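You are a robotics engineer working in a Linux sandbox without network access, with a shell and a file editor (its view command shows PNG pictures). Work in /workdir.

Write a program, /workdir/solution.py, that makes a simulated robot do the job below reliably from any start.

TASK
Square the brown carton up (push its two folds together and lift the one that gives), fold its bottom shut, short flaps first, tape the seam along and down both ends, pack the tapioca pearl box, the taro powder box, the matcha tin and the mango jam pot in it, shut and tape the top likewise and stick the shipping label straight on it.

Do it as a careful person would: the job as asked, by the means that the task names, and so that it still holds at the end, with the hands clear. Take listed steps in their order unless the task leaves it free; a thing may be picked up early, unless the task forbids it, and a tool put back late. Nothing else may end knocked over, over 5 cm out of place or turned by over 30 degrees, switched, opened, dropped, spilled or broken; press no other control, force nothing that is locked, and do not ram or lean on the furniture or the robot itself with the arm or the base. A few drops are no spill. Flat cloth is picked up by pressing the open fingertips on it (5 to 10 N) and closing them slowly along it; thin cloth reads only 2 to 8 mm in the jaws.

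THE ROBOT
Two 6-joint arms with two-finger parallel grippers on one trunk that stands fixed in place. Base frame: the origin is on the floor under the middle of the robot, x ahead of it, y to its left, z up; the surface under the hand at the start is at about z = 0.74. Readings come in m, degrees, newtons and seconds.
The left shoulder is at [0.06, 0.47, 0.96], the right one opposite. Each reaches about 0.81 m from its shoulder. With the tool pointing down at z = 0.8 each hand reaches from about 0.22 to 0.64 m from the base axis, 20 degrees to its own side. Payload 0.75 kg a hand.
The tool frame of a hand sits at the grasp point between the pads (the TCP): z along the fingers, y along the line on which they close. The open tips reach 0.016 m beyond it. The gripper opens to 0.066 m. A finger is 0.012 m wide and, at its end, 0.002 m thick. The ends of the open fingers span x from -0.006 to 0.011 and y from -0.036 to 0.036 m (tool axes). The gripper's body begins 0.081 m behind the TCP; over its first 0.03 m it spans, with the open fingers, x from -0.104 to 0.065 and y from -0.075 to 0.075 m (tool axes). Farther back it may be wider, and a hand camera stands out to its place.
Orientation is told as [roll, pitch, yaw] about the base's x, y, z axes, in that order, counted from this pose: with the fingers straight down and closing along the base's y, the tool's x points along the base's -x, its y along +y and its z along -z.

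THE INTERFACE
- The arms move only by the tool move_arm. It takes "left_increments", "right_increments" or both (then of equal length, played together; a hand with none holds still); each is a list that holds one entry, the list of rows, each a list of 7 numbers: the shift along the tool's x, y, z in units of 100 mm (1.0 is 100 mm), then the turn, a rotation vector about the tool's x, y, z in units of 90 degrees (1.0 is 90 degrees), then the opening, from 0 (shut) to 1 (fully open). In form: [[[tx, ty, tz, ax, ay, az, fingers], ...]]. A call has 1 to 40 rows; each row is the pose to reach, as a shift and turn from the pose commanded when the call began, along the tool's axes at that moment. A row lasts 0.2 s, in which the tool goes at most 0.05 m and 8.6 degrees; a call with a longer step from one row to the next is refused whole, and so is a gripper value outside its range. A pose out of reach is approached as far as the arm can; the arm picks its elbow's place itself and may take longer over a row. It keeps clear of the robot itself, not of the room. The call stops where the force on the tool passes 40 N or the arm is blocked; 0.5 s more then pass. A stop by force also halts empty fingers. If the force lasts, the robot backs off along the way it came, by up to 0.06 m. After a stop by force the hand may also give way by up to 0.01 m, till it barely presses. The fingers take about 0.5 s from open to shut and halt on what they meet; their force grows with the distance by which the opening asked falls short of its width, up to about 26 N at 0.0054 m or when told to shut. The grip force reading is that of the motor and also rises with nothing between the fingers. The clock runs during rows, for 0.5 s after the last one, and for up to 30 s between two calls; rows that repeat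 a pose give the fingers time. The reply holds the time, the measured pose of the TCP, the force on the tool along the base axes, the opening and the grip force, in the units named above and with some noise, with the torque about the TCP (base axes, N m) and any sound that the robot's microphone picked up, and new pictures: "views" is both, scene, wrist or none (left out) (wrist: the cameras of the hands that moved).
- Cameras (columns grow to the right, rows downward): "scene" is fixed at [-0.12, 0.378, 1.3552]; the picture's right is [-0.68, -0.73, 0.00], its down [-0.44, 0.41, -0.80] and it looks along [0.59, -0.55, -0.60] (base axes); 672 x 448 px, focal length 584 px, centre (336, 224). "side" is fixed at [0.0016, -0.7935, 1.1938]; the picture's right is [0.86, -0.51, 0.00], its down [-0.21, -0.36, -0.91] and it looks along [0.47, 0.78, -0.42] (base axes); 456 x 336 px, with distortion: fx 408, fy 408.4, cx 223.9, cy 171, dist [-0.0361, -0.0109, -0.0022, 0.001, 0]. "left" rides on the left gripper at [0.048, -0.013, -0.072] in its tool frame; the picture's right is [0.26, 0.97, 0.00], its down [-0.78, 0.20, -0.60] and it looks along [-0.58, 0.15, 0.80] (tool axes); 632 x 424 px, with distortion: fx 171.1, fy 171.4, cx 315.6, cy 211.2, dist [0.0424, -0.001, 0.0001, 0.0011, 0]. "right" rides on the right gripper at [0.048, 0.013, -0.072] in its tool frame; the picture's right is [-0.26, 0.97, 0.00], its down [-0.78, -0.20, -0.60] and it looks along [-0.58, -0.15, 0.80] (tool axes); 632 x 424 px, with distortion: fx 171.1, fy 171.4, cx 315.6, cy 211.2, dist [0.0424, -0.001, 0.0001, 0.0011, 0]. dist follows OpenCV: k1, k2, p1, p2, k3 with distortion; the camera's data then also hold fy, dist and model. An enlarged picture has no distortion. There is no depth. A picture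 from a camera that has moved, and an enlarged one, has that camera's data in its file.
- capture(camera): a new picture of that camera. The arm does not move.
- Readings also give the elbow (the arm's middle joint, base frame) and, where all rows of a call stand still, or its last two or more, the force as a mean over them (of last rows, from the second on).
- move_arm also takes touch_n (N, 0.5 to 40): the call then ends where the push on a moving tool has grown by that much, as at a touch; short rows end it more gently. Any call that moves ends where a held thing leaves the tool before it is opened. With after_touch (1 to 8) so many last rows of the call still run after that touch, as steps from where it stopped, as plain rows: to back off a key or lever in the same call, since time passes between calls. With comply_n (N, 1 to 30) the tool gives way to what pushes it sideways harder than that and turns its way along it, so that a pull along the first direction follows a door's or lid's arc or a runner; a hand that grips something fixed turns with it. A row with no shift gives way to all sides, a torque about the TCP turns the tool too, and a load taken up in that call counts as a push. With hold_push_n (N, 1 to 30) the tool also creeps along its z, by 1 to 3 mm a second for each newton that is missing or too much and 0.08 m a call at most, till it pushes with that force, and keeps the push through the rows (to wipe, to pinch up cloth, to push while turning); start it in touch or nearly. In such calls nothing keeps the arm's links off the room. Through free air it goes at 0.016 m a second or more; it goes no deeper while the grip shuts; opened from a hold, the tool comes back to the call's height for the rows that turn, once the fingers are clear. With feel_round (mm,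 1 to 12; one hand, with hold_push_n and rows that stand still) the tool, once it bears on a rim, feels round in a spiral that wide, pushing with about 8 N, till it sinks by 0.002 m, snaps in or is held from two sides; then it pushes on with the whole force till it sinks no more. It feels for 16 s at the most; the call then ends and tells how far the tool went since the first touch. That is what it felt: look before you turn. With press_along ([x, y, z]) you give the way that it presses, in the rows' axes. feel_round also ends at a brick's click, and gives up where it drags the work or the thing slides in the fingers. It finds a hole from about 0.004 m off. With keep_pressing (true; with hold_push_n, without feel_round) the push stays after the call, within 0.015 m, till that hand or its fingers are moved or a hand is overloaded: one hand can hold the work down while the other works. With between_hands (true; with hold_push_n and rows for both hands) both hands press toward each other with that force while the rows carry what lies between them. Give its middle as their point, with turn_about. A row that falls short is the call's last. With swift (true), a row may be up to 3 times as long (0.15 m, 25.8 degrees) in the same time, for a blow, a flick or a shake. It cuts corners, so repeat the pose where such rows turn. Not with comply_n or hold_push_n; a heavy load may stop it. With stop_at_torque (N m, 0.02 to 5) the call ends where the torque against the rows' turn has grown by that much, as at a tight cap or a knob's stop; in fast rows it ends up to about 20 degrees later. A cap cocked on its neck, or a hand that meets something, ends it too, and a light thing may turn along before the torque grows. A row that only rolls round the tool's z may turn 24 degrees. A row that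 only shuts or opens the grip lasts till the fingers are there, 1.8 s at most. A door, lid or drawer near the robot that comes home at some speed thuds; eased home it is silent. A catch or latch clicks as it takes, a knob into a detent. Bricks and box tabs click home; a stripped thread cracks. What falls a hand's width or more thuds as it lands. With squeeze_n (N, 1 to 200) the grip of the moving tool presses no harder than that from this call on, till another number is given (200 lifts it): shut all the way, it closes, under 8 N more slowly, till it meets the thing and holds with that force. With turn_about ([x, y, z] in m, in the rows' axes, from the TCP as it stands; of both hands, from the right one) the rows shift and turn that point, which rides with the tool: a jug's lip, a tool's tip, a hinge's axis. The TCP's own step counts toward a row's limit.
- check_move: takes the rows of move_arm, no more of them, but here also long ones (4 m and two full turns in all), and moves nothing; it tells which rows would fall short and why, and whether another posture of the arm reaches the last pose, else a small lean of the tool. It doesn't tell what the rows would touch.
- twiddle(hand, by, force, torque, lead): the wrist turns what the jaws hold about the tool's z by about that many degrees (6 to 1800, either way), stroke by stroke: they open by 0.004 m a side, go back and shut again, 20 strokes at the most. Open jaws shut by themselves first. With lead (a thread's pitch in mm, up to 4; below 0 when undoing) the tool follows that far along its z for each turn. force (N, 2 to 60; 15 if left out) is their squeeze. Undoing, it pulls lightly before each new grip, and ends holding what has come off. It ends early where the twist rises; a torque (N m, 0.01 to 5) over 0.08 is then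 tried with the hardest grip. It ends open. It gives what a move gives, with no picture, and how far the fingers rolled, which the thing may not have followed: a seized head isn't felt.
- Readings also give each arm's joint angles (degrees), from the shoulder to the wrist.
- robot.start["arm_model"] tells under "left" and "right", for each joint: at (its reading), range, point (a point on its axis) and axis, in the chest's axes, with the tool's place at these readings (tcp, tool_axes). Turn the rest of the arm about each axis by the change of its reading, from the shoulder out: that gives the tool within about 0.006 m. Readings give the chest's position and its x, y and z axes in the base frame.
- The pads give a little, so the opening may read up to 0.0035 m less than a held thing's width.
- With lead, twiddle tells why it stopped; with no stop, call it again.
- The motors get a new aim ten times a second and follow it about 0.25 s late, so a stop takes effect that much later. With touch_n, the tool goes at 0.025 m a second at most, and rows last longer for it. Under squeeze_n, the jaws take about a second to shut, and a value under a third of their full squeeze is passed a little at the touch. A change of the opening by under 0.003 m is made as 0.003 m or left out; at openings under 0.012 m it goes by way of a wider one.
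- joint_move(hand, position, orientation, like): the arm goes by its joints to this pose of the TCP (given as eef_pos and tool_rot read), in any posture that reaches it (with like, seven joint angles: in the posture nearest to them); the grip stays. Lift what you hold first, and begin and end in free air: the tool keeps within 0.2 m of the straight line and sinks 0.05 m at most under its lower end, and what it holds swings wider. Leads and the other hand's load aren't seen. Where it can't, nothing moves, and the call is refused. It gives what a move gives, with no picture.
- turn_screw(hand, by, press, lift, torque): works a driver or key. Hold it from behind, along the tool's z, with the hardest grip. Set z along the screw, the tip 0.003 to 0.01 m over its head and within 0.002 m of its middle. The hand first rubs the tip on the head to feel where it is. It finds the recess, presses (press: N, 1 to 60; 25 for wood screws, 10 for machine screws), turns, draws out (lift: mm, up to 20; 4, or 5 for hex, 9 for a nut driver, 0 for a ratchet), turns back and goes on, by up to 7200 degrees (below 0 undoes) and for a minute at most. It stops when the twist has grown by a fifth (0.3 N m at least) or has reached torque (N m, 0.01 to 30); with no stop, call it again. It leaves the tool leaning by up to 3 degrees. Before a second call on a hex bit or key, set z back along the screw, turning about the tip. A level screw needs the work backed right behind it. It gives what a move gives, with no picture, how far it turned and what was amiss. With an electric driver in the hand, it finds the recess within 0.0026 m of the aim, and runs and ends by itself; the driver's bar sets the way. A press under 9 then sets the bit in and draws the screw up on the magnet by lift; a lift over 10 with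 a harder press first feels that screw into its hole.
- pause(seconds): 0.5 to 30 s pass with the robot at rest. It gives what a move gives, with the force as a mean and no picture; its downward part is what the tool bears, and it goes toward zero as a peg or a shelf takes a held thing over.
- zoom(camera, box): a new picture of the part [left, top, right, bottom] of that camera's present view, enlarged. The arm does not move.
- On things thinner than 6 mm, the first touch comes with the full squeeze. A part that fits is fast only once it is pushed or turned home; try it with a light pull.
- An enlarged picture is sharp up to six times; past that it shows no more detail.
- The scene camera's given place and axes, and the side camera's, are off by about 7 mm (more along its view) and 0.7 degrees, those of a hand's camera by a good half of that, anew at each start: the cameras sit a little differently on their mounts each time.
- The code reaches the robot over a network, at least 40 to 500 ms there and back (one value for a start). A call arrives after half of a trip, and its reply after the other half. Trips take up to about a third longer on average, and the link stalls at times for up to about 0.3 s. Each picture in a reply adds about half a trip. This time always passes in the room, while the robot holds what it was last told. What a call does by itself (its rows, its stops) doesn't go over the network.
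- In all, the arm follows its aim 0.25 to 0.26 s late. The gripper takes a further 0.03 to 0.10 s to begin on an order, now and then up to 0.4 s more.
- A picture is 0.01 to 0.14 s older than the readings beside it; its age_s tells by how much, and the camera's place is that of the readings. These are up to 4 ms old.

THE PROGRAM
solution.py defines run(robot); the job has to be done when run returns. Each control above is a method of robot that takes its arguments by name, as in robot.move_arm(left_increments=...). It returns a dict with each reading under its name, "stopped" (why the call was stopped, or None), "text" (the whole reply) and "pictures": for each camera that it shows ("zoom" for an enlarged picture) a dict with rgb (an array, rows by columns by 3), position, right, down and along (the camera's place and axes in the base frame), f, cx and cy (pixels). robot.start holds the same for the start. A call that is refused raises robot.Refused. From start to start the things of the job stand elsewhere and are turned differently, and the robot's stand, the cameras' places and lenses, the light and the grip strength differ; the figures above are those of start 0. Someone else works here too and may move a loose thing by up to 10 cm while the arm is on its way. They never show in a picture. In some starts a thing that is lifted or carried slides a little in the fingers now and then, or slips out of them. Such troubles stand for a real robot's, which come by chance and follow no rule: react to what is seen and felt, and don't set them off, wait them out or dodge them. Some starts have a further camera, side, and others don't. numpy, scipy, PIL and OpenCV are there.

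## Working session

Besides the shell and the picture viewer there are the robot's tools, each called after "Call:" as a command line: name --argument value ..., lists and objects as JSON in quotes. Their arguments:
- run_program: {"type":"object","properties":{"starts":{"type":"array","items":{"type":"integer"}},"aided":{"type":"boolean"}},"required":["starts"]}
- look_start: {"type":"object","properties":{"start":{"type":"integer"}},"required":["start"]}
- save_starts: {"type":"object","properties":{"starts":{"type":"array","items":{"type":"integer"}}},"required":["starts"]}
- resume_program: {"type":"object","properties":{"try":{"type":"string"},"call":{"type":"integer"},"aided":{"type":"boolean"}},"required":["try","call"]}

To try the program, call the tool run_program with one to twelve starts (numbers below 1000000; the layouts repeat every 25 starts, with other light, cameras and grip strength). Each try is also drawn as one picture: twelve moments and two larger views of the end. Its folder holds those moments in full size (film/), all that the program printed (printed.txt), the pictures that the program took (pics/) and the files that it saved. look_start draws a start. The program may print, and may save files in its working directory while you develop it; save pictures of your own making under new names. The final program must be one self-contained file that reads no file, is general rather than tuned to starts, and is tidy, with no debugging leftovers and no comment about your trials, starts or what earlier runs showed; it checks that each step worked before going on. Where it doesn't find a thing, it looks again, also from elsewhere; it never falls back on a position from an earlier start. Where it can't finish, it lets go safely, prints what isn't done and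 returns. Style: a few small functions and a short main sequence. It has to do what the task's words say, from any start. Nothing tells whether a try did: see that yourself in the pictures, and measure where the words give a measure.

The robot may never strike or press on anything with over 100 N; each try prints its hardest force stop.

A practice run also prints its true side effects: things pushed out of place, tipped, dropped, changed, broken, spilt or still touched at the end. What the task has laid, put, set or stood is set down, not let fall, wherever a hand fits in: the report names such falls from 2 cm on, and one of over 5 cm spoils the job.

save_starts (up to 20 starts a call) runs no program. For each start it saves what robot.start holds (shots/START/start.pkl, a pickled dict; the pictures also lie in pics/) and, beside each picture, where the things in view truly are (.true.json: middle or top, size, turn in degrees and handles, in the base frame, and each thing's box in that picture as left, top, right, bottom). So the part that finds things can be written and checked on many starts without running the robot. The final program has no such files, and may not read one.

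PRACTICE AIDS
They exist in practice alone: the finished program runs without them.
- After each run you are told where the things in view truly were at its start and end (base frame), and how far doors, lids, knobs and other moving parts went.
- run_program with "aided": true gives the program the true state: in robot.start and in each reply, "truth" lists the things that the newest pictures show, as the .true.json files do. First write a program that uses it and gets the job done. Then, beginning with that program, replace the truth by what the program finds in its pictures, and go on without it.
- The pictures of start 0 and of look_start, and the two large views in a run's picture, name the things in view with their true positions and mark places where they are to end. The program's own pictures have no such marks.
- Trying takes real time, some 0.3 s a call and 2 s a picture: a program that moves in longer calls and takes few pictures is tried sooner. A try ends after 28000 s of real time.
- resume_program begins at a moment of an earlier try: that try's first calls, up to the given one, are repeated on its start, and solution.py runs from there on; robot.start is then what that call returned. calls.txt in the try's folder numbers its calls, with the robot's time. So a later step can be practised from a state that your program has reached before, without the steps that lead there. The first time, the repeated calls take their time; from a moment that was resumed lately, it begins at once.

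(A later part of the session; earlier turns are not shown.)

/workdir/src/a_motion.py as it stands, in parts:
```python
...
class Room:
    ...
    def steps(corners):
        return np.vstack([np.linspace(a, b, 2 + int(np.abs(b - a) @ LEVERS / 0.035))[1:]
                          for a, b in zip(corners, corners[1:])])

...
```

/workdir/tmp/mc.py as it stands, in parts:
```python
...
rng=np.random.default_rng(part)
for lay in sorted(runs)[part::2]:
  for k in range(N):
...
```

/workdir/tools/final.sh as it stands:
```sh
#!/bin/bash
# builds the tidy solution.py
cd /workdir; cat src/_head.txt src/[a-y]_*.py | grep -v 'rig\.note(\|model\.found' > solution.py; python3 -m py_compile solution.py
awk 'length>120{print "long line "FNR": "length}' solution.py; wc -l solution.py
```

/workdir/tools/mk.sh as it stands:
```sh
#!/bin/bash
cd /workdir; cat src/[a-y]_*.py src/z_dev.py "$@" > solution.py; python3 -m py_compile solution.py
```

```bash
cd /workdir && paste <(sed -n 54,97p runs/131_start515/calls.txt | cut -c1-40) <(sed -n 54,97p runs/132_start515/calls.txt| cut -c1-40); ls runs/131_start515/pics/*.png | sed 's/.*\///' | tr '\n' ' '; echo; ls runs/132_start515/pics/*.png | sed 's/.*\///' | tr '\n' ' '
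```

```text
54 126.1 s move_arm	54 126.3 s move_arm
55 142.3 s move_arm	55 139.8 s move_arm
56 143.4 s pause	56 140.9 s pause
57 143.4 s capture	57 140.9 s capture
58 145.8 s move_arm	58 143.3 s move_arm
59 146.8 s move_arm	59 144.3 s move_arm
60 149.9 s move_arm	60 147.4 s move_arm
61 150.9 s move_arm	61 148.4 s move_arm
62 152.3 s move_arm	62 149.8 s move_arm
63 153.3 s pause	63 150.8 s pause
64 153.4 s capture	64 150.9 s capture
65 159.0 s move_arm	65 156.4 s move_arm
66 162.6 s move_arm	66 160.2 s move_arm
67 163.7 s pause	67 161.2 s pause
68 163.7 s capture	68 161.3 s capture
69 164.6 s move_arm	69 162.2 s move_arm
70 166.2 s move_arm	70 163.8 s move_arm
71 167.7 s move_arm	71 165.3 s move_arm
72 169.1 s move_arm	72 166.7 s move_arm
73 176.9 s move_arm	73 174.5 s move_arm
74 178.5 s move_arm	74 176.1 s move_arm
75 179.9 s move_arm	75 177.5 s move_arm
76 181.0 s move_arm	76 178.4 s move_arm
77 182.4 s move_arm	77 179.8 s move_arm
78 183.5 s pause	78 180.9 s pause
79 183.5 s capture	79 180.9 s capture
80 191.6 s move_arm	80 188.5 s move_arm
81 198.2 s move_arm	81 195.2 s move_arm
82 199.2 s pause	82 196.2 s pause
83 199.3 s capture	83 196.3 s capture
84 200.3 s move_arm	84 197.2 s move_arm
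85 201.7 s move_arm	85 198.8 s move_arm
86 203.2 s move_arm	86 200.2 s move_arm
87 204.2 s move_arm	87 201.6 s move_arm
88 205.8 s move_arm	88 204.9 s move_arm
89 206.6 s move_arm	89 206.4 s move_arm
90 207.7 s move_arm	90 207.8 s move_arm
91 208.8 s pause	91 210.1 s move_arm
92 208.8 s capture	92 211.4 s move_arm
93 212.5 s move_arm	93 212.5 s pause
94 213.6 s pause	94 212.6 s capture
95 213.7 s capture	
96 222.4 s move_arm	
97 226.6 s move_arm	
000_left.png 000_right.png 000_scene.png 000_side.png 006_left.png 010_left.png 016_left.png 020_left.png 024_left.png 028_left.png 033_left.png 037_left.png 042_right.png 046_right.png 049_right.png 053_right.png 057_right.png 061_right.png 065_right.png 069_right.png 075_right.png 083_right.png 088_left.png 101_left.png 106_right.png 116_left.png 119_left.png 124_left.png 127_left.png 131_left.png 134_left.png 139_left.png 142_left.png 147_right.png 150_right.png 154_right.png 157_right.png 160_right.png 164_right.png 167_right.png 170_right.png 174_right.png 185_left.png 188_left.png 193_left.png 196_left.png 200_left.png 203_left.png 207_left.png 211_left.png 215_right.png 218_right.png 221_right.png 224_right.png 228_right.png 231_right.png 234_right.png 237_right.png 241_right.png 252_left.png 255_left.png 259_left.png 263_left.png 266_left.png 269_left.png 273_left.png 277_left.png 281_right.png 284_right.png 287_right.png 290_right.png 293_right.png 297_right.png 300_right.png 303_right.png 306_right.png 
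000_left.png 000_right.png 000_scene.png 000_side.png 006_left.png 010_left.png 016_left.png 020_left.png 024_left.png 028_left.png 033_left.png 037_left.png 042_right.png 046_right.png 049_right.png 053_right.png 057_right.png 061_right.png 065_right.png 069_right.png 075_right.png 083_right.png 088_left.png 101_left.png 106_right.png 119_right.png 
```

```bash
cd /workdir && cat > exp/r515.py <<'E'
def main(rig):
    for a in rig.arms: a.lost=True
    steps(rig,0,1)
E
tools/mk.sh exp/r515.py
```

```text
(no output)
```

Call:
resume_program --try "131_start515" --call 93 --aided true

```text
start 515: the program ran to its end; ended at 386 s after 71 calls; force stops 0; side effects: none; picture: runs/133_start515/film.png
truly, at the start (base frame, m): brown carton middle [0.43, -0.181, 0.742], turned -73.0 degrees; tapioca pearl box middle [0.554, 0.233, 0.76], turned 4.0 degrees; brown carton inside top [0.388, -0.194, 0.828], turned -73.0 degrees; taro powder box middle [0.365, 0.037, 0.758], turned 128.0 degrees; matcha tin middle [0.632, -0.084, 0.76], turned 42.0 degrees; mango jam pot middle [0.324, 0.145, 0.76], turned 70.0 degrees; shipping label middle [0.576, 0.063, 0.815], turned -80.0 degrees; brown carton left bottom flap middle [0.334, -0.173, 0.749], turned to 0.0 degrees (shut 90.0, open 0.0); brown carton left wall middle [0.42, -0.147, 0.749], turned to 2.0 degrees (shut 90.0, open 0.0); brown carton front bottom flap middle [0.34, -0.208, 0.742], turned to 0.0 degrees (shut 90.0, open 0.0); brown carton left top flap middle [0.507, -0.122, 0.749], turned to 0.0 degrees (shut 90.0, open 0.0); brown carton front top flap middle [0.52, -0.154, 0.742], turned to 0.0 degrees (shut 90.0, open 0.0); brown carton back bottom flap middle [0.389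, -0.371, 0.752], turned to 0.0 degrees (shut 90.0, open 0.0); brown carton back wall middle [0.479, -0.344, 0.752], turned to 178.0 degrees (shut 90.0, open 0.0); brown carton right bottom flap middle [0.403, -0.403, 0.745], turned to -0.0 degrees (shut 90.0, open 0.0); brown carton right wall middle [0.489, -0.378, 0.745], turned to 2.0 degrees (shut 90.0, open 0.0)
truly, at the end (base frame, m): brown carton middle [0.43, -0.181, 0.742], turned -73.0 degrees; tapioca pearl box middle [0.554, 0.233, 0.76], turned 4.0 degrees; brown carton inside top [0.388, -0.194, 0.828], turned -73.0 degrees; taro powder box middle [0.297, 0.263, 0.758], turned -90.0 degrees; matcha tin middle [0.417, 0.1, 0.761], turned 83.0 degrees; mango jam pot middle [0.324, 0.145, 0.76], turned 70.0 degrees; shipping label middle [0.576, 0.063, 0.815], turned -80.0 degrees; label feeder middle [0.601, 0.068, 0.777], turned -80.0 degrees; brown carton left top flap middle [0.507, -0.122, 0.749], turned to 0.0 degrees (shut 90.0, open 0.0); brown carton left wall middle [0.42, -0.147, 0.749], turned to 2.0 degrees (shut 90.0, open 0.0); brown carton front top flap middle [0.52, -0.154, 0.742], turned to 0.0 degrees (shut 90.0, open 0.0); brown carton left bottom flap middle [0.334, -0.173, 0.749], turned to 0.0 degrees (shut 90.0, open 0.0); brown carton front bottom flap middle [0.34, -0.208, 0.742], turned to 0.0 degrees (shut 90.0, open 0.0)
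truly, parts that move: brown carton left bottom flap turns from 90 (shut) to 0 (open) degrees: 0 at the start, 0 to 0 on the way, 0 at the end; brown carton left wall turns from 90 (shut) to 0 (open) degrees: 2 at the start, 2 to 2 on the way, 2 at the end; brown carton front bottom flap turns from 90 (shut) to 0 (open) degrees: 0 at the start, 0 to 0 on the way, 0 at the end; brown carton left top flap turns from 90 (shut) to 0 (open) degrees: 0 at the start, 0 to 0 on the way, 0 at the end; brown carton front top flap turns from 90 (shut) to 0 (open) degrees: 0 at the start, 0 to 0 on the way, 0 at the end; brown carton back bottom flap turns from 90 (shut) to 0 (open) degrees: 0 at the start, 0 to 0 on the way, 0 at the end; brown carton back wall turns from 90 (shut) to 0 (open) degrees: 178 at the start, 178 to 178 on the way, 178 at the end; brown carton right bottom flap turns from 90 (shut) to 0 (open) degrees: -0 at the start, -0 to -0 on the way, -0 at the end
```

```bash
cd /workdir && cat runs/133_start515/out.txt | cut -c1-170
```

```text
== 0 survey at call 0
[56] flat [ 432.8 -181.4   16.7] share 0.99
[56] tapioc 556 234 4 sh 0.74 e 2 1 0  
[56] taro p 298 263 91 sh 0.63 e 1 0 1  
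[56] matcha 685 -87 0 sh 0.66 e 2 0 0  
[56] mango  325 144 0 sh 0.91 e 1 -1 0  
[56] label 577 64 10 sh 0.79 e 1 1 0  
[56] tape g 371 -643 0 sh 0.90 e 3 0 0  
== 1 make_room at call 56
[56] plan matcha tin right (30, 52, 0, 0, 0) [420. 100.   0.] (75, 52, 0, 0, 0, 0)
[60] matcha 685 -86 0 sh 1.00 e 3 1 0  
[71] matcha 419 100 75 sh 0.95 e 2 0 75  
[71] goal [ 450. -220.  -24.]
== end at call 71
```

```bash
cd /workdir; tail -qn1 tmp/mc0.txt tmp/mc1.txt; sed -i 's/for lay in sorted(runs)\[part::2\]:/for lay in [l for l in sorted(runs) if l>=int(sys.argv[3])][part::2]:/' tmp/mc.py; export OMP_NUM_THREADS=1 OPENBLAS_NUM_THREADS=1; (timeout 570 python3 tmp/mc.py 0 8 10 > tmp/mc2.txt 2>&1 &) ; timeout 570 python3 tmp/mc.py 1 8 10 > tmp/mc3.txt 2>&1; sleep 3; cat tmp/mc[23].txt | wc -l; grep -h -v " ok " tmp/mc[23].txt; tail -qn1 tmp/mc2.txt tmp/mc3.txt
```

```text
8 taro  [306.  52.   2.] [371. 119. -16.] ok 7 22
9 match [446.  94.   0.] [374.  95.   0.] ok 3 11
87
[0, 1, 2, 3, 4, 5, 6, 7, 8, 9, 10, 11, 12, 13, 14, 15, 16, 17, 19, 20, 22, 24]
15 match [685. -87.   0.] [679. -16.   0.] FAIL room the matcha tin is out of reach 0 2
15 match [685. -87.   0.] [682. -33.   0.] FAIL room the matcha tin is out of reach 0 2
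22 taro  [434. 192. 116.] [500. 236. 104.] ok 5 14
24 mango [627. -97.   0.] [ 669. -126.    0.] ok 7 20
```

```bash
cd /workdir && tools/final.sh; diff solution.py old/final_v3.py; cp solution.py old/final_v4.py; cp -r src old/src_v12; python3 -m py_compile solution.py
```

```text
1905 solution.py
308c308
<         joints = (min(map(margin, postures)) - 1) / 27
---
>         joints = (min(map(margin, postures)) - 3) / 25
312c312,313
<         gap = min(Room(self.boxes(*without)).clearance(hand), Room(FIXTURES[::2]).clearance(hand[:len(GRIPPER)]))
---
>         gap = min(Room(FIXTURES[2:] + self.boxes(*without)).clearance(hand),
>                   (hand[:len(GRIPPER)] @ (0, 0, 1, -1)).min() - TABLE)
```

Call:
run_program --starts '[600,602,604,605,608,612,613,616,618,622,623,624]'

```text
start 600: the program ran to its end; ended at 1699 s after 664 calls; force stops 0; side effects: none; picture: runs/134_start600/film.png
truly, at the start (base frame, m): brown carton middle [0.405, -0.149, 0.742], turned -87.0 degrees; tapioca pearl box middle [0.348, 0.185, 0.76], turned 176.0 degrees; brown carton inside top [0.361, -0.152, 0.828], turned -87.0 degrees; taro powder box middle [0.477, 0.175, 0.758], turned 81.0 degrees; matcha tin middle [0.469, 0.06, 0.76], turned -174.0 degrees; mango jam pot middle [0.37, 0.072, 0.76], turned -117.0 degrees; shipping label middle [0.625, 0.129, 0.815], turned -71.0 degrees; brown carton left bottom flap middle [0.313, -0.119, 0.749], turned to 0.0 degrees (shut 90.0, open 0.0); brown carton front bottom flap middle [0.311, -0.155, 0.742], turned to 0.0 degrees (shut 90.0, open 0.0); brown carton left wall middle [0.403, -0.114, 0.749], turned to 2.0 degrees (shut 90.0, open 0.0); brown carton back bottom flap middle [0.321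, -0.324, 0.752], turned to 0.0 degrees (shut 90.0, open 0.0); brown carton left top flap middle [0.493, -0.109, 0.749], turned to 0.0 degrees (shut 90.0, open 0.0); brown carton back wall middle [0.415, -0.319, 0.752], turned to 178.0 degrees (shut 90.0, open 0.0); brown carton right bottom flap middle [0.327, -0.359, 0.745], turned to -0.0 degrees (shut 90.0, open 0.0); brown carton front top flap middle [0.499, -0.144, 0.742], turned to 0.0 degrees (shut 90.0, open 0.0); brown carton right wall middle [0.417, -0.354, 0.745], turned to 2.0 degrees (shut 90.0, open 0.0)
truly, at the end (base frame, m): brown carton middle [0.398, -0.092, 0.792], turned -39.0 degrees; tapioca pearl box middle [0.416, -0.162, 0.767], turned -40.0 degrees; brown carton inside top [0.344, -0.16, 0.748], turned -39.0 degrees; taro powder box middle [0.329, -0.093, 0.765], turned -40.0 degrees; matcha tin middle [0.364, -0.225, 0.768], turned 57.0 degrees; mango jam pot middle [0.277, -0.151, 0.768], turned -21.0 degrees; shipping label middle [0.37, -0.126, 0.845], turned -131.0 degrees; brown carton right top flap middle [0.405, -0.209, 0.839], turned to 90.0 degrees (shut 90.0, open 0.0); brown carton back top flap middle [0.316, -0.193, 0.843], turned to 90.0 degrees (shut 90.0, open 0.0); brown carton right wall middle [0.439, -0.236, 0.792], turned to 90.0 degrees (shut 90.0, open 0.0); brown carton back wall middle [0.289, -0.227, 0.792], turned to 90.0 degrees (shut 90.0, open 0.0); red tape gun middle [0.477, -0.557, 0.769], turned 11.0 degrees; brown carton front top flap middle [0.371, -0.126, 0.843], turned to 90.3 degrees (shut 90.0, open 0.0); brown carton right bottom flap middle [0.405, -0.209, 0.745], turned to 89.7 degrees (shut 90.0, open 0.0); brown carton left top flap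 middle [0.282, -0.11, 0.839], turned to 90.0 degrees (shut 90.0, open 0.0); brown carton back bottom flap middle [0.316, -0.193, 0.742], turned to 90.0 degrees (shut 90.0, open 0.0)
truly, parts that move: brown carton left bottom flap turns from 90 (shut) to 0 (open) degrees: 0 at the start, -0.7 to 143.2 on the way, 89.7 at the end; brown carton front bottom flap turns from 90 (shut) to 0 (open) degrees: 0 at the start, -6.7 to 90.5 on the way, 90 at the end; brown carton left wall turns from 90 (shut) to 0 (open) degrees: 2 at the start, 2 to 135 on the way, 90 at the end; brown carton back bottom flap turns from 90 (shut) to 0 (open) degrees: 0 at the start, -4.8 to 90.4 on the way, 90 at the end; brown carton left top flap turns from 90 (shut) to 0 (open) degrees: 0 at the start, 0 to 125.5 on the way, 90 at the end; brown carton back wall turns from 90 (shut) to 0 (open) degrees: 178 at the start, 45 to 178 on the way, 90 at the end; brown carton right bottom flap turns from 90 (shut) to 0 (open) degrees: -0 at the start, -0 to 138.4 on the way, 89.7 at the end; brown carton front top flap turns from 90 (shut) to 0 (open) degrees: 0 at the start, -6.6 to 90.3 on the way, 90.3 at the end
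The carton is packed, taped and labelled.

start 602: the program ran to its end; ended at 1453 s after 636 calls; force stops 0; side effects: none; picture: runs/134_start602/film.png
truly, at the start (base frame, m): brown carton middle [0.365, -0.142, 0.742], turned -70.0 degrees; tapioca pearl box middle [0.346, 0.15, 0.76], turned 42.0 degrees; brown carton inside top [0.323, -0.158, 0.828], turned -70.0 degrees; taro powder box middle [0.224, 0.114, 0.758], turned -103.0 degrees; matcha tin middle [0.457, 0.06, 0.76], turned -95.0 degrees; mango jam pot middle [0.294, 0.315, 0.76], turned 16.0 degrees; shipping label middle [0.582, 0.11, 0.815], turned -108.0 degrees; brown carton left wall middle [0.353, -0.109, 0.749], turned to 2.0 degrees (shut 90.0, open 0.0); brown carton front bottom flap middle [0.277, -0.175, 0.742], turned to 0.0 degrees (shut 90.0, open 0.0); brown carton back wall middle [0.424, -0.301, 0.752], turned to 178.0 degrees (shut 90.0, open 0.0); brown carton left bottom flap middle [0.268, -0.141, 0.749], turned to 0.0 degrees (shut 90.0, open 0.0); brown carton back bottom flap middle [0.336, -0.334, 0.752], turned to 0.0 degrees (shut 90.0, open 0.0); brown carton front top flap middle [0.453, -0.109, 0.742], turned to 0.0 degrees (shut 90.0, open 0.0); brown carton left top flap middle [0.437, -0.078, 0.749], turned to 0.0 degrees (shut 90.0, open 0.0); brown carton back top flap middle [0.512, -0.269, 0.752], turned to 0.0 degrees (shut 90.0, open 0.0); brown carton right bottom flap middle [0.352, -0.366, 0.745], turned to -0.0 degrees (shut 90.0, open 0.0)
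truly, at the end (base frame, m): brown carton middle [0.381, -0.098, 0.792], turned -36.0 degrees; tapioca pearl box middle [0.403, -0.167, 0.767], turned -43.0 degrees; brown carton inside top [0.33, -0.168, 0.748], turned -36.0 degrees; taro powder box middle [0.309, -0.106, 0.765], turned -35.0 degrees; matcha tin middle [0.348, -0.231, 0.768], turned -162.0 degrees; mango jam pot middle [0.26, -0.163, 0.768], turned -143.0 degrees; shipping label middle [0.355, -0.138, 0.845], turned -127.0 degrees; brown carton right top flap middle [0.393, -0.214, 0.839], turned to 90.0 degrees (shut 90.0, open 0.0); brown carton back top flap middle [0.304, -0.203, 0.843], turned to 90.0 degrees (shut 90.0, open 0.0); brown carton right wall middle [0.428, -0.24, 0.792], turned to 90.1 degrees (shut 90.0, open 0.0); brown carton back wall middle [0.278, -0.238, 0.792], turned to 89.9 degrees (shut 90.0, open 0.0); red tape gun middle [0.452, -0.547, 0.769], turned 1.0 degrees; brown carton front top flap middle [0.356, -0.133, 0.843], turned to 90.3 degrees (shut 90.0, open 0.0); brown carton left top flap middle [0.266, -0.122, 0.839], turned to 90.0 degrees (shut 90.0, open 0.0); brown carton back bottom flap middle [0.304, -0.203, 0.742], turned to 90.0 degrees (shut 90.0, open 0.0); label feeder middle [0.605, 0.102, 0.777], turned -109.0 degrees
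truly, parts that move: brown carton left wall turns from 90 (shut) to 0 (open) degrees: 2 at the start, 2 to 135 on the way, 90.1 at the end; brown carton front bottom flap turns from 90 (shut) to 0 (open) degrees: 0 at the start, -7.6 to 90.5 on the way, 90 at the end; brown carton back wall turns from 90 (shut) to 0 (open) degrees: 178 at the start, 45 to 178 on the way, 89.9 at the end; brown carton left bottom flap turns from 90 (shut) to 0 (open) degrees: 0 at the start, -0.3 to 139.7 on the way, 89.7 at the end; brown carton back bottom flap turns from 90 (shut) to 0 (open) degrees: 0 at the start, -4.7 to 90.5 on the way, 90 at the end; brown carton front top flap turns from 90 (shut) to 0 (open) degrees: 0 at the start, -5.5 to 90.3 on the way, 90.3 at the end; brown carton left top flap turns from 90 (shut) to 0 (open) degrees: 0 at the start, 0 to 125.5 on the way, 90 at the end; brown carton back top flap turns from 90 (shut) to 0 (open) degrees: 0 at the start, -2.5 to 90.3 on the way, 90 at the end
The carton is packed, taped and labelled.

start 604: the program ran to its end; ended at 1589 s after 652 calls; force stops 0; side effects: none; picture: runs/134_start604/film.png
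truly, at the start (base frame, m): brown carton middle [0.39, -0.155, 0.742], turned -90.0 degrees; tapioca pearl box middle [0.361, 0.068, 0.76], turned 8.0 degrees; brown carton inside top [0.345, -0.155, 0.828], turned -90.0 degrees; taro powder box middle [0.583, -0.025, 0.758], turned -10.0 degrees; matcha tin middle [0.513, 0.22, 0.76], turned -114.0 degrees; mango jam pot middle [0.294, 0.175, 0.76], turned 174.0 degrees; shipping label middle [0.555, 0.09, 0.815], turned -90.0 degrees; brown carton left bottom flap middle [0.3, -0.12, 0.749], turned to 0.0 degrees (shut 90.0, open 0.0); brown carton front bottom flap middle [0.296, -0.155, 0.742], turned to 0.0 degrees (shut 90.0, open 0.0); brown carton left wall middle [0.39, -0.12, 0.749], turned to 2.0 degrees (shut 90.0, open 0.0); label feeder middle [0.581, 0.09, 0.777], turned -90.0 degrees; brown carton back bottom flap middle [0.296, -0.325, 0.752], turned to 0.0 degrees (shut 90.0, open 0.0); brown carton back wall middle [0.39, -0.325, 0.752], turned to 178.0 degrees (shut 90.0, open 0.0); brown carton left top flap middle [0.48, -0.12, 0.749], turned to 0.0 degrees (shut 90.0, open 0.0); brown carton front top flap middle [0.484, -0.155, 0.742], turned to 0.0 degrees (shut 90.0, open 0.0); brown carton right bottom flap middle [0.3, -0.36, 0.745], turned to -0.0 degrees (shut 90.0, open 0.0)
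truly, at the end (base frame, m): brown carton middle [0.39, -0.092, 0.792], turned -36.0 degrees; tapioca pearl box middle [0.414, -0.16, 0.767], turned -44.0 degrees; brown carton inside top [0.339, -0.161, 0.748], turned -36.0 degrees; taro powder box middle [0.32, -0.095, 0.765], turned 146.0 degrees; matcha tin middle [0.359, -0.224, 0.768], turned -179.0 degrees; mango jam pot middle [0.272, -0.156, 0.768], turned 16.0 degrees; shipping label middle [0.364, -0.125, 0.845], turned -127.0 degrees; brown carton right top flap middle [0.402, -0.208, 0.839], turned to 90.0 degrees (shut 90.0, open 0.0); brown carton back top flap middle [0.313, -0.196, 0.843], turned to 89.9 degrees (shut 90.0, open 0.0); red tape gun middle [0.416, -0.566, 0.769], turned 9.0 degrees; brown carton back wall middle [0.287, -0.231, 0.792], turned to 89.9 degrees (shut 90.0, open 0.0); brown carton right wall middle [0.437, -0.234, 0.792], turned to 90.1 degrees (shut 90.0, open 0.0); brown carton front top flap middle [0.365, -0.126, 0.843], turned to 90.3 degrees (shut 90.0, open 0.0); brown carton left top flap middle [0.275, -0.115, 0.839], turned to 90.0 degrees (shut 90.0, open 0.0); label feeder middle [0.581, 0.09, 0.777], turned -90.0 degrees; brown carton back bottom flap middle [0.313, -0.196, 0.742], turned to 90.0 degrees (shut 90.0, open 0.0)
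truly, parts that move: brown carton left bottom flap turns from 90 (shut) to 0 (open) degrees: 0 at the start, -1.2 to 140.2 on the way, 89.7 at the end; brown carton front bottom flap turns from 90 (shut) to 0 (open) degrees: 0 at the start, -7.5 to 90.5 on the way, 90 at the end; brown carton left wall turns from 90 (shut) to 0 (open) degrees: 2 at the start, 2 to 135 on the way, 90.1 at the end; brown carton back bottom flap turns from 90 (shut) to 0 (open) degrees: 0 at the start, -4.5 to 90.5 on the way, 90 at the end; brown carton back wall turns from 90 (shut) to 0 (open) degrees: 178 at the start, 45 to 178 on the way, 89.9 at the end; brown carton left top flap turns from 90 (shut) to 0 (open) degrees: 0 at the start, 0 to 125.5 on the way, 90 at the end; brown carton front top flap turns from 90 (shut) to 0 (open) degrees: 0 at the start, -5.2 to 90.3 on the way, 90.3 at the end; brown carton right bottom flap turns from 90 (shut) to 0 (open) degrees: -0 at the start, -0.7 to 138 on the way, 89.7 at the end
The carton is packed, taped and labelled.

start 605: the program ran to its end; ended at 1457 s after 649 calls; force stops 0; side effects: none; picture: runs/134_start605/film.png
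truly, at the start (base frame, m): brown carton middle [0.414, -0.086, 0.742], turned -77.0 degrees; tapioca pearl box middle [0.298, 0.167, 0.76], turned -92.0 degrees; brown carton inside top [0.371, -0.096, 0.828], turned -77.0 degrees; taro powder box middle [0.329, 0.341, 0.758], turned 78.0 degrees; matcha tin middle [0.393, 0.105, 0.76], turned 157.0 degrees; mango jam pot middle [0.486, 0.375, 0.76], turned 149.0 degrees; shipping label middle [0.547, 0.207, 0.815], turned -83.0 degrees; label feeder middle [0.573, 0.21, 0.777], turned -83.0 degrees; brown carton left bottom flap middle [0.318, -0.072, 0.749], turned to 0.0 degrees (shut 90.0, open 0.0); brown carton front bottom flap middle [0.323, -0.107, 0.742], turned to 0.0 degrees (shut 90.0, open 0.0); brown carton left wall middle [0.406, -0.052, 0.749], turned to 2.0 degrees (shut 90.0, open 0.0); brown carton left top flap middle [0.494, -0.031, 0.749], turned to 0.0 degrees (shut 90.0, open 0.0); brown carton front top flap middle [0.505, -0.065, 0.742], turned to 0.0 degrees (shut 90.0, open 0.0); brown carton back bottom flap middle [0.361, -0.272, 0.752], turned to 0.0 degrees (shut 90.0, open 0.0); brown carton back wall middle [0.452, -0.251, 0.752], turned to 178.0 degrees (shut 90.0, open 0.0); brown carton back top flap middle [0.544, -0.23, 0.752], turned to 0.0 degrees (shut 90.0, open 0.0)
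truly, at the end (base frame, m): brown carton middle [0.413, -0.081, 0.792], turned -45.0 degrees; tapioca pearl box middle [0.426, -0.152, 0.767], turned 127.0 degrees; brown carton inside top [0.352, -0.143, 0.748], turned -45.0 degrees; taro powder box middle [0.342, -0.073, 0.765], turned -41.0 degrees; matcha tin middle [0.361, -0.207, 0.768], turned 65.0 degrees; mango jam pot middle [0.281, -0.126, 0.768], turned -124.0 degrees; shipping label middle [0.379, -0.111, 0.846], turned -136.0 degrees; brown carton right top flap middle [0.407, -0.197, 0.839], turned to 90.0 degrees (shut 90.0, open 0.0); red tape gun middle [0.443, -0.492, 0.769], turned 26.0 degrees; brown carton back top flap middle [0.319, -0.172, 0.843], turned to 90.1 degrees (shut 90.0, open 0.0); brown carton right wall middle [0.437, -0.228, 0.792], turned to 90.7 degrees (shut 90.0, open 0.0); brown carton back wall middle [0.289, -0.203, 0.792], turned to 89.3 degrees (shut 90.0, open 0.0); label feeder middle [0.572, 0.21, 0.777], turned -83.0 degrees; brown carton front top flap middle [0.382, -0.112, 0.843], turned to 90.3 degrees (shut 90.0, open 0.0); brown carton left top flap middle [0.294, -0.087, 0.839], turned to 90.0 degrees (shut 90.0, open 0.0); brown carton back bottom flap middle [0.319, -0.172, 0.742], turned to 90.0 degrees (shut 90.0, open 0.0)
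truly, parts that move: brown carton left bottom flap turns from 90 (shut) to 0 (open) degrees: 0 at the start, 0 to 141.6 on the way, 89.7 at the end; brown carton front bottom flap turns from 90 (shut) to 0 (open) degrees: 0 at the start, -8.2 to 90.4 on the way, 90 at the end; brown carton left wall turns from 90 (shut) to 0 (open) degrees: 2 at the start, 2 to 135 on the way, 90.7 at the end; brown carton left top flap turns from 90 (shut) to 0 (open) degrees: 0 at the start, -1 to 125.5 on the way, 90 at the end; brown carton front top flap turns from 90 (shut) to 0 (open) degrees: 0 at the start, -4.7 to 90.3 on the way, 90.3 at the end; brown carton back bottom flap turns from 90 (shut) to 0 (open) degrees: 0 at the start, -4.5 to 90.4 on the way, 90 at the end; brown carton back wall turns from 90 (shut) to 0 (open) degrees: 178 at the start, 45 to 178 on the way, 89.3 at the end; brown carton back top flap turns from 90 (shut) to 0 (open) degrees: 0 at the start, -2.3 to 90.3 on the way, 90.1 at the end
The carton is packed, taped and labelled.

start 608: the program ran to its end; ended at 1723 s after 764 calls; force stops 0; side effects: none; picture: runs/134_start608/film.png
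truly, at the start (base frame, m): brown carton middle [0.518, -0.235, 0.742], turned -94.0 degrees; tapioca pearl box middle [0.445, 0.026, 0.76], turned 143.0 degrees; brown carton inside top [0.474, -0.231, 0.828], turned -94.0 degrees; taro powder box middle [0.309, 0.053, 0.758], turned -179.0 degrees; matcha tin middle [0.618, -0.057, 0.76], turned -35.0 degrees; mango jam pot middle [0.396, 0.203, 0.76], turned -12.0 degrees; shipping label middle [0.601, 0.072, 0.815], turned -69.0 degrees; brown carton front bottom flap middle [0.425, -0.227, 0.742], turned to 0.0 degrees (shut 90.0, open 0.0); brown carton left bottom flap middle [0.431, -0.193, 0.749], turned to 0.0 degrees (shut 90.0, open 0.0); brown carton back bottom flap middle [0.412, -0.397, 0.752], turned to 0.0 degrees (shut 90.0, open 0.0); brown carton left wall middle [0.521, -0.2, 0.749], turned to 2.0 degrees (shut 90.0, open 0.0); brown carton right bottom flap middle [0.413, -0.432, 0.745], turned to -0.0 degrees (shut 90.0, open 0.0); brown carton back wall middle [0.505, -0.404, 0.752], turned to 178.0 degrees (shut 90.0, open 0.0); brown carton left top flap middle [0.611, -0.206, 0.749], turned to 0.0 degrees (shut 90.0, open 0.0); brown carton front top flap middle [0.612, -0.242, 0.742], turned to 0.0 degrees (shut 90.0, open 0.0); label feeder middle [0.625, 0.082, 0.777], turned -69.0 degrees
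truly, at the end (base frame, m): brown carton middle [0.395, -0.093, 0.792], turned -37.0 degrees; tapioca pearl box middle [0.416, -0.164, 0.767], turned 143.0 degrees; brown carton inside top [0.342, -0.162, 0.748], turned -37.0 degrees; taro powder box middle [0.324, -0.092, 0.765], turned -33.0 degrees; matcha tin middle [0.363, -0.226, 0.768], turned -146.0 degrees; mango jam pot middle [0.277, -0.156, 0.768], turned 160.0 degrees; shipping label middle [0.367, -0.129, 0.845], turned -129.0 degrees; brown carton right top flap middle [0.405, -0.21, 0.839], turned to 90.0 degrees (shut 90.0, open 0.0); brown carton back top flap middle [0.317, -0.198, 0.843], turned to 90.0 degrees (shut 90.0, open 0.0); brown carton back wall middle [0.291, -0.232, 0.792], turned to 90.4 degrees (shut 90.0, open 0.0); brown carton right wall middle [0.44, -0.236, 0.792], turned to 89.6 degrees (shut 90.0, open 0.0); red tape gun middle [0.424, -0.618, 0.769], turned 11.0 degrees; brown carton front top flap middle [0.369, -0.127, 0.843], turned to 90.3 degrees (shut 90.0, open 0.0); brown carton right bottom flap middle [0.405, -0.21, 0.745], turned to 89.7 degrees (shut 90.0, open 0.0); brown carton left top flap middle [0.28, -0.115, 0.839], turned to 90.0 degrees (shut 90.0, open 0.0); brown carton back bottom flap middle [0.317, -0.198, 0.742], turned to 90.0 degrees (shut 90.0, open 0.0)
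truly, parts that move: brown carton front bottom flap turns from 90 (shut) to 0 (open) degrees: 0 at the start, -6.8 to 90.5 on the way, 90 at the end; brown carton left bottom flap turns from 90 (shut) to 0 (open) degrees: 0 at the start, -0.4 to 141.4 on the way, 89.7 at the end; brown carton back bottom flap turns from 90 (shut) to 0 (open) degrees: 0 at the start, -4.1 to 90.6 on the way, 90 at the end; brown carton left wall turns from 90 (shut) to 0 (open) degrees: 2 at the start, 2 to 135 on the way, 89.6 at the end; brown carton right bottom flap turns from 90 (shut) to 0 (open) degrees: -0 at the start, -0.7 to 141.1 on the way, 89.7 at the end; brown carton back wall turns from 90 (shut) to 0 (open) degrees: 178 at the start, 45 to 178 on the way, 90.4 at the end; brown carton left top flap turns from 90 (shut) to 0 (open) degrees: 0 at the start, 0 to 125.5 on the way, 90 at the end; brown carton front top flap turns from 90 (shut) to 0 (open) degrees: 0 at the start, -6.4 to 90.3 on the way, 90.3 at the end
Trying again: the tapioca pearl box is not in the fingers.
Trying again: an arm was stopped.
The carton is packed, taped and labelled.

start 612: the program ran to its end; ended at 1797 s after 784 calls; force stops 0; side effects: none; picture: runs/134_start612/film.png
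truly, at the start (base frame, m): brown carton middle [0.44, -0.205, 0.742], turned -90.0 degrees; tapioca pearl box middle [0.325, 0.01, 0.76], turned -86.0 degrees; brown carton inside top [0.395, -0.205, 0.828], turned -90.0 degrees; taro powder box middle [0.476, 0.01, 0.758], turned -106.0 degrees; matcha tin middle [0.441, 0.136, 0.76], turned -56.0 degrees; mango jam pot middle [0.317, 0.123, 0.76], turned 134.0 degrees; shipping label middle [0.605, 0.04, 0.815], turned -90.0 degrees; brown carton back wall middle [0.44, -0.375, 0.752], turned to 178.0 degrees (shut 90.0, open 0.0); brown carton back bottom flap middle [0.346, -0.375, 0.752], turned to 0.0 degrees (shut 90.0, open 0.0); brown carton right wall middle [0.44, -0.41, 0.745], turned to 2.0 degrees (shut 90.0, open 0.0); brown carton back top flap middle [0.534, -0.375, 0.752], turned to 0.0 degrees (shut 90.0, open 0.0); brown carton right bottom flap middle [0.35, -0.41, 0.745], turned to -0.0 degrees (shut 90.0, open 0.0); brown carton left wall middle [0.44, -0.17, 0.749], turned to 2.0 degrees (shut 90.0, open 0.0); brown carton front bottom flap middle [0.346, -0.205, 0.742], turned to 0.0 degrees (shut 90.0, open 0.0); brown carton left bottom flap middle [0.35, -0.17, 0.749], turned to 0.0 degrees (shut 90.0, open 0.0); brown carton right top flap middle [0.53, -0.41, 0.745], turned to -0.0 degrees (shut 90.0, open 0.0)
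truly, at the end (base frame, m): brown carton middle [0.399, -0.073, 0.792], turned -40.0 degrees; tapioca pearl box middle [0.418, -0.145, 0.767], turned -49.0 degrees; brown carton inside top [0.342, -0.14, 0.748], turned -40.0 degrees; taro powder box middle [0.327, -0.073, 0.765], turned 139.0 degrees; matcha tin middle [0.361, -0.204, 0.768], turned -159.0 degrees; mango jam pot middle [0.275, -0.129, 0.768], turned -149.0 degrees; shipping label middle [0.368, -0.111, 0.845], turned -131.0 degrees; brown carton right top flap middle [0.403, -0.192, 0.839], turned to 90.0 degrees (shut 90.0, open 0.0); brown carton back top flap middle [0.317, -0.175, 0.843], turned to 90.0 degrees (shut 90.0, open 0.0); brown carton right wall middle [0.437, -0.22, 0.792], turned to 88.8 degrees (shut 90.0, open 0.0); brown carton back wall middle [0.289, -0.208, 0.792], turned to 91.2 degrees (shut 90.0, open 0.0); brown carton front top flap middle [0.371, -0.106, 0.843], turned to 90.3 degrees (shut 90.0, open 0.0); red tape gun middle [0.47, -0.622, 0.769], turned 1.0 degrees; brown carton left top flap middle [0.284, -0.089, 0.839], turned to 90.0 degrees (shut 90.0, open 0.0); brown carton back bottom flap middle [0.317, -0.175, 0.742], turned to 90.0 degrees (shut 90.0, open 0.0); brown carton left wall middle [0.251, -0.062, 0.792], turned to 88.8 degrees (shut 90.0, open 0.0)
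truly, parts that move: brown carton back wall turns from 90 (shut) to 0 (open) degrees: 178 at the start, 45 to 178 on the way, 91.2 at the end; brown carton back bottom flap turns from 90 (shut) to 0 (open) degrees: 0 at the start, -4.4 to 90.5 on the way, 90 at the end; brown carton right wall turns from 90 (shut) to 0 (open) degrees: 2 at the start, 2 to 135 on the way, 88.8 at the end; brown carton back top flap turns from 90 (shut) to 0 (open) degrees: 0 at the start, -4 to 90.3 on the way, 90 at the end; brown carton right bottom flap turns from 90 (shut) to 0 (open) degrees: -0 at the start, -0.3 to 143.9 on the way, 89.7 at the end; brown carton left wall turns from 90 (shut) to 0 (open) degrees: 2 at the start, 2 to 135 on the way, 88.8 at the end; brown carton front bottom flap turns from 90 (shut) to 0 (open) degrees: 0 at the start, -8.5 to 90.4 on the way, 90 at the end; brown carton left bottom flap turns from 90 (shut) to 0 (open) degrees: 0 at the start, -0.2 to 141.8 on the way, 89.7 at the end
Trying again: the tapioca pearl box is not where it was.
Trying again: an arm was stopped.
The carton is packed, taped and labelled.

start 613: the program ran to its end; ended at 1540 s after 635 calls; force stops 0; side effects: none; picture: runs/134_start613/film.png
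truly, at the start (base frame, m): brown carton middle [0.467, -0.066, 0.742], turned -79.0 degrees; tapioca pearl box middle [0.327, 0.265, 0.76], turned 156.0 degrees; brown carton inside top [0.423, -0.074, 0.828], turned -79.0 degrees; taro powder box middle [0.317, 0.115, 0.758], turned -103.0 degrees; matcha tin middle [0.434, 0.184, 0.76], turned -80.0 degrees; mango jam pot middle [0.532, 0.28, 0.76], turned 70.0 degrees; shipping label middle [0.54, 0.155, 0.815], turned -103.0 degrees; brown carton left bottom flap middle [0.372, -0.048, 0.749], turned to 0.0 degrees (shut 90.0, open 0.0); brown carton front bottom flap middle [0.375, -0.084, 0.742], turned to 0.0 degrees (shut 90.0, open 0.0); brown carton left wall middle [0.461, -0.032, 0.749], turned to 2.0 degrees (shut 90.0, open 0.0); brown carton back bottom flap middle [0.407, -0.25, 0.752], turned to 0.0 degrees (shut 90.0, open 0.0); brown carton back wall middle [0.499, -0.233, 0.752], turned to 178.0 degrees (shut 90.0, open 0.0); brown carton right bottom flap middle [0.417, -0.284, 0.745], turned to -0.0 degrees (shut 90.0, open 0.0); label feeder middle [0.565, 0.149, 0.777], turned -103.0 degrees; brown carton left top flap middle [0.549, -0.015, 0.749], turned to 0.0 degrees (shut 90.0, open 0.0); brown carton front top flap middle [0.559, -0.048, 0.742], turned to 0.0 degrees (shut 90.0, open 0.0)
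truly, at the end (base frame, m): brown carton middle [0.406, -0.083, 0.792], turned -43.0 degrees; tapioca pearl box middle [0.421, -0.153, 0.767], turned -51.0 degrees; brown carton inside top [0.348, -0.146, 0.748], turned -43.0 degrees; taro powder box middle [0.338, -0.08, 0.765], turned -43.0 degrees; matcha tin middle [0.359, -0.207, 0.768], turned -168.0 degrees; mango jam pot middle [0.28, -0.134, 0.768], turned -170.0 degrees; shipping label middle [0.377, -0.113, 0.845], turned -133.0 degrees; brown carton right top flap middle [0.405, -0.199, 0.839], turned to 90.0 degrees (shut 90.0, open 0.0); red tape gun middle [0.422, -0.513, 0.769], turned -12.0 degrees; brown carton back top flap middle [0.317, -0.178, 0.843], turned to 90.1 degrees (shut 90.0, open 0.0); brown carton right wall middle [0.437, -0.229, 0.792], turned to 90.2 degrees (shut 90.0, open 0.0); brown carton back wall middle [0.288, -0.21, 0.792], turned to 89.8 degrees (shut 90.0, open 0.0); label feeder middle [0.565, 0.149, 0.777], turned -103.0 degrees; brown carton front top flap middle [0.377, -0.114, 0.843], turned to 90.3 degrees (shut 90.0, open 0.0); brown carton left top flap middle [0.289, -0.093, 0.839], turned to 90.0 degrees (shut 90.0, open 0.0); brown carton back bottom flap middle [0.317, -0.178, 0.742], turned to 90.0 degrees (shut 90.0, open 0.0)
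truly, parts that move: brown carton left bottom flap turns from 90 (shut) to 0 (open) degrees: 0 at the start, -0.4 to 140.7 on the way, 89.7 at the end; brown carton front bottom flap turns from 90 (shut) to 0 (open) degrees: 0 at the start, -6.8 to 90.5 on the way, 90 at the end; brown carton left wall turns from 90 (shut) to 0 (open) degrees: 2 at the start, 2 to 135 on the way, 90.2 at the end; brown carton back bottom flap turns from 90 (shut) to 0 (open) degrees: 0 at the start, -4.4 to 90.5 on the way, 90 at the end; brown carton back wall turns from 90 (shut) to 0 (open) degrees: 178 at the start, 45 to 178 on the way, 89.8 at the end; brown carton right bottom flap turns from 90 (shut) to 0 (open) degrees: -0 at the start, -0 to 139 on the way, 89.7 at the end; brown carton left top flap turns from 90 (shut) to 0 (open) degrees: 0 at the start, -0.3 to 125.5 on the way, 90 at the end; brown carton front top flap turns from 90 (shut) to 0 (open) degrees: 0 at the start, -5.4 to 90.3 on the way, 90.3 at the end
The carton is packed, taped and labelled.

start 616: the program ran to its end; ended at 1719 s after 696 calls; force stops 0; side effects: none; picture: runs/134_start616/film.png
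truly, at the start (base frame, m): tapioca pearl box middle [0.352, 0.228, 0.76], turned 178.0 degrees; brown carton inside top [0.395, -0.105, 0.828], turned -90.0 degrees; taro powder box middle [0.408, 0.086, 0.758], turned -107.0 degrees; matcha tin middle [0.305, 0.124, 0.76], turned 27.0 degrees; mango jam pot middle [0.485, 0.246, 0.76], turned -111.0 degrees; shipping label middle [0.605, 0.14, 0.815], turned -90.0 degrees; brown carton front bottom flap middle [0.346, -0.105, 0.742], turned to 0.0 degrees (shut 90.0, open 0.0); brown carton left bottom flap middle [0.35, -0.07, 0.749], turned to 0.0 degrees (shut 90.0, open 0.0); brown carton back bottom flap middle [0.346, -0.275, 0.752], turned to 0.0 degrees (shut 90.0, open 0.0); brown carton left wall middle [0.44, -0.07, 0.749], turned to 2.0 degrees (shut 90.0, open 0.0); brown carton back wall middle [0.44, -0.275, 0.752], turned to 178.0 degrees (shut 90.0, open 0.0); water globe middle [0.36, 0.84, 0.789], turned -90.0 degrees; brown carton left top flap middle [0.53, -0.07, 0.749], turned to 0.0 degrees (shut 90.0, open 0.0); brown carton front top flap middle [0.534, -0.105, 0.742], turned to 0.0 degrees (shut 90.0, open 0.0); brown carton back top flap middle [0.534, -0.275, 0.752], turned to 0.0 degrees (shut 90.0, open 0.0); coffee cylinder middle [0.34, 0.955, 0.787], turned -90.0 degrees
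truly, at the end (base frame, m): brown carton middle [0.402, -0.089, 0.792], turned -39.0 degrees; tapioca pearl box middle [0.421, -0.157, 0.767], turned 138.0 degrees; brown carton inside top [0.348, -0.157, 0.748], turned -39.0 degrees; taro powder box middle [0.334, -0.094, 0.765], turned -38.0 degrees; matcha tin middle [0.367, -0.218, 0.768], turned -57.0 degrees; mango jam pot middle [0.282, -0.151, 0.768], turned -17.0 degrees; shipping label middle [0.374, -0.124, 0.845], turned -129.0 degrees; brown carton right top flap middle [0.41, -0.206, 0.839], turned to 90.0 degrees (shut 90.0, open 0.0); brown carton back top flap middle [0.321, -0.191, 0.843], turned to 90.0 degrees (shut 90.0, open 0.0); red tape gun middle [0.463, -0.515, 0.769], turned 9.0 degrees; brown carton right wall middle [0.443, -0.233, 0.792], turned to 90.1 degrees (shut 90.0, open 0.0); brown carton back wall middle [0.294, -0.225, 0.792], turned to 89.9 degrees (shut 90.0, open 0.0); brown carton front top flap middle [0.375, -0.123, 0.843], turned to 90.3 degrees (shut 90.0, open 0.0); brown carton left top flap middle [0.286, -0.108, 0.839], turned to 90.0 degrees (shut 90.0, open 0.0); brown carton back bottom flap middle [0.321, -0.191, 0.742], turned to 90.0 degrees (shut 90.0, open 0.0); label feeder middle [0.631, 0.14, 0.777], turned -90.0 degrees
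truly, parts that move: brown carton front bottom flap turns from 90 (shut) to 0 (open) degrees: 0 at the start, -7.1 to 90.5 on the way, 90 at the end; brown carton left bottom flap turns from 90 (shut) to 0 (open) degrees: 0 at the start, 0 to 140.8 on the way, 89.7 at the end; brown carton back bottom flap turns from 90 (shut) to 0 (open) degrees: 0 at the start, -4.7 to 90.5 on the way, 90 at the end; brown carton left wall turns from 90 (shut) to 0 (open) degrees: 2 at the start, 2 to 135 on the way, 90.1 at the end; brown carton back wall turns from 90 (shut) to 0 (open) degrees: 178 at the start, 45 to 178 on the way, 89.9 at the end; brown carton left top flap turns from 90 (shut) to 0 (open) degrees: 0 at the start, -0.5 to 125.5 on the way, 90 at the end; brown carton front top flap turns from 90 (shut) to 0 (open) degrees: 0 at the start, -5 to 90.3 on the way, 90.3 at the end; brown carton back top flap turns from 90 (shut) to 0 (open) degrees: 0 at the start, -2.6 to 90.3 on the way, 90 at the end
Trying again: an arm was stopped.
The carton is packed, taped and labelled.

start 618: the program ran to its end; ended at 1627 s after 771 calls; force stops 0; side effects: none; picture: runs/134_start618/film.png
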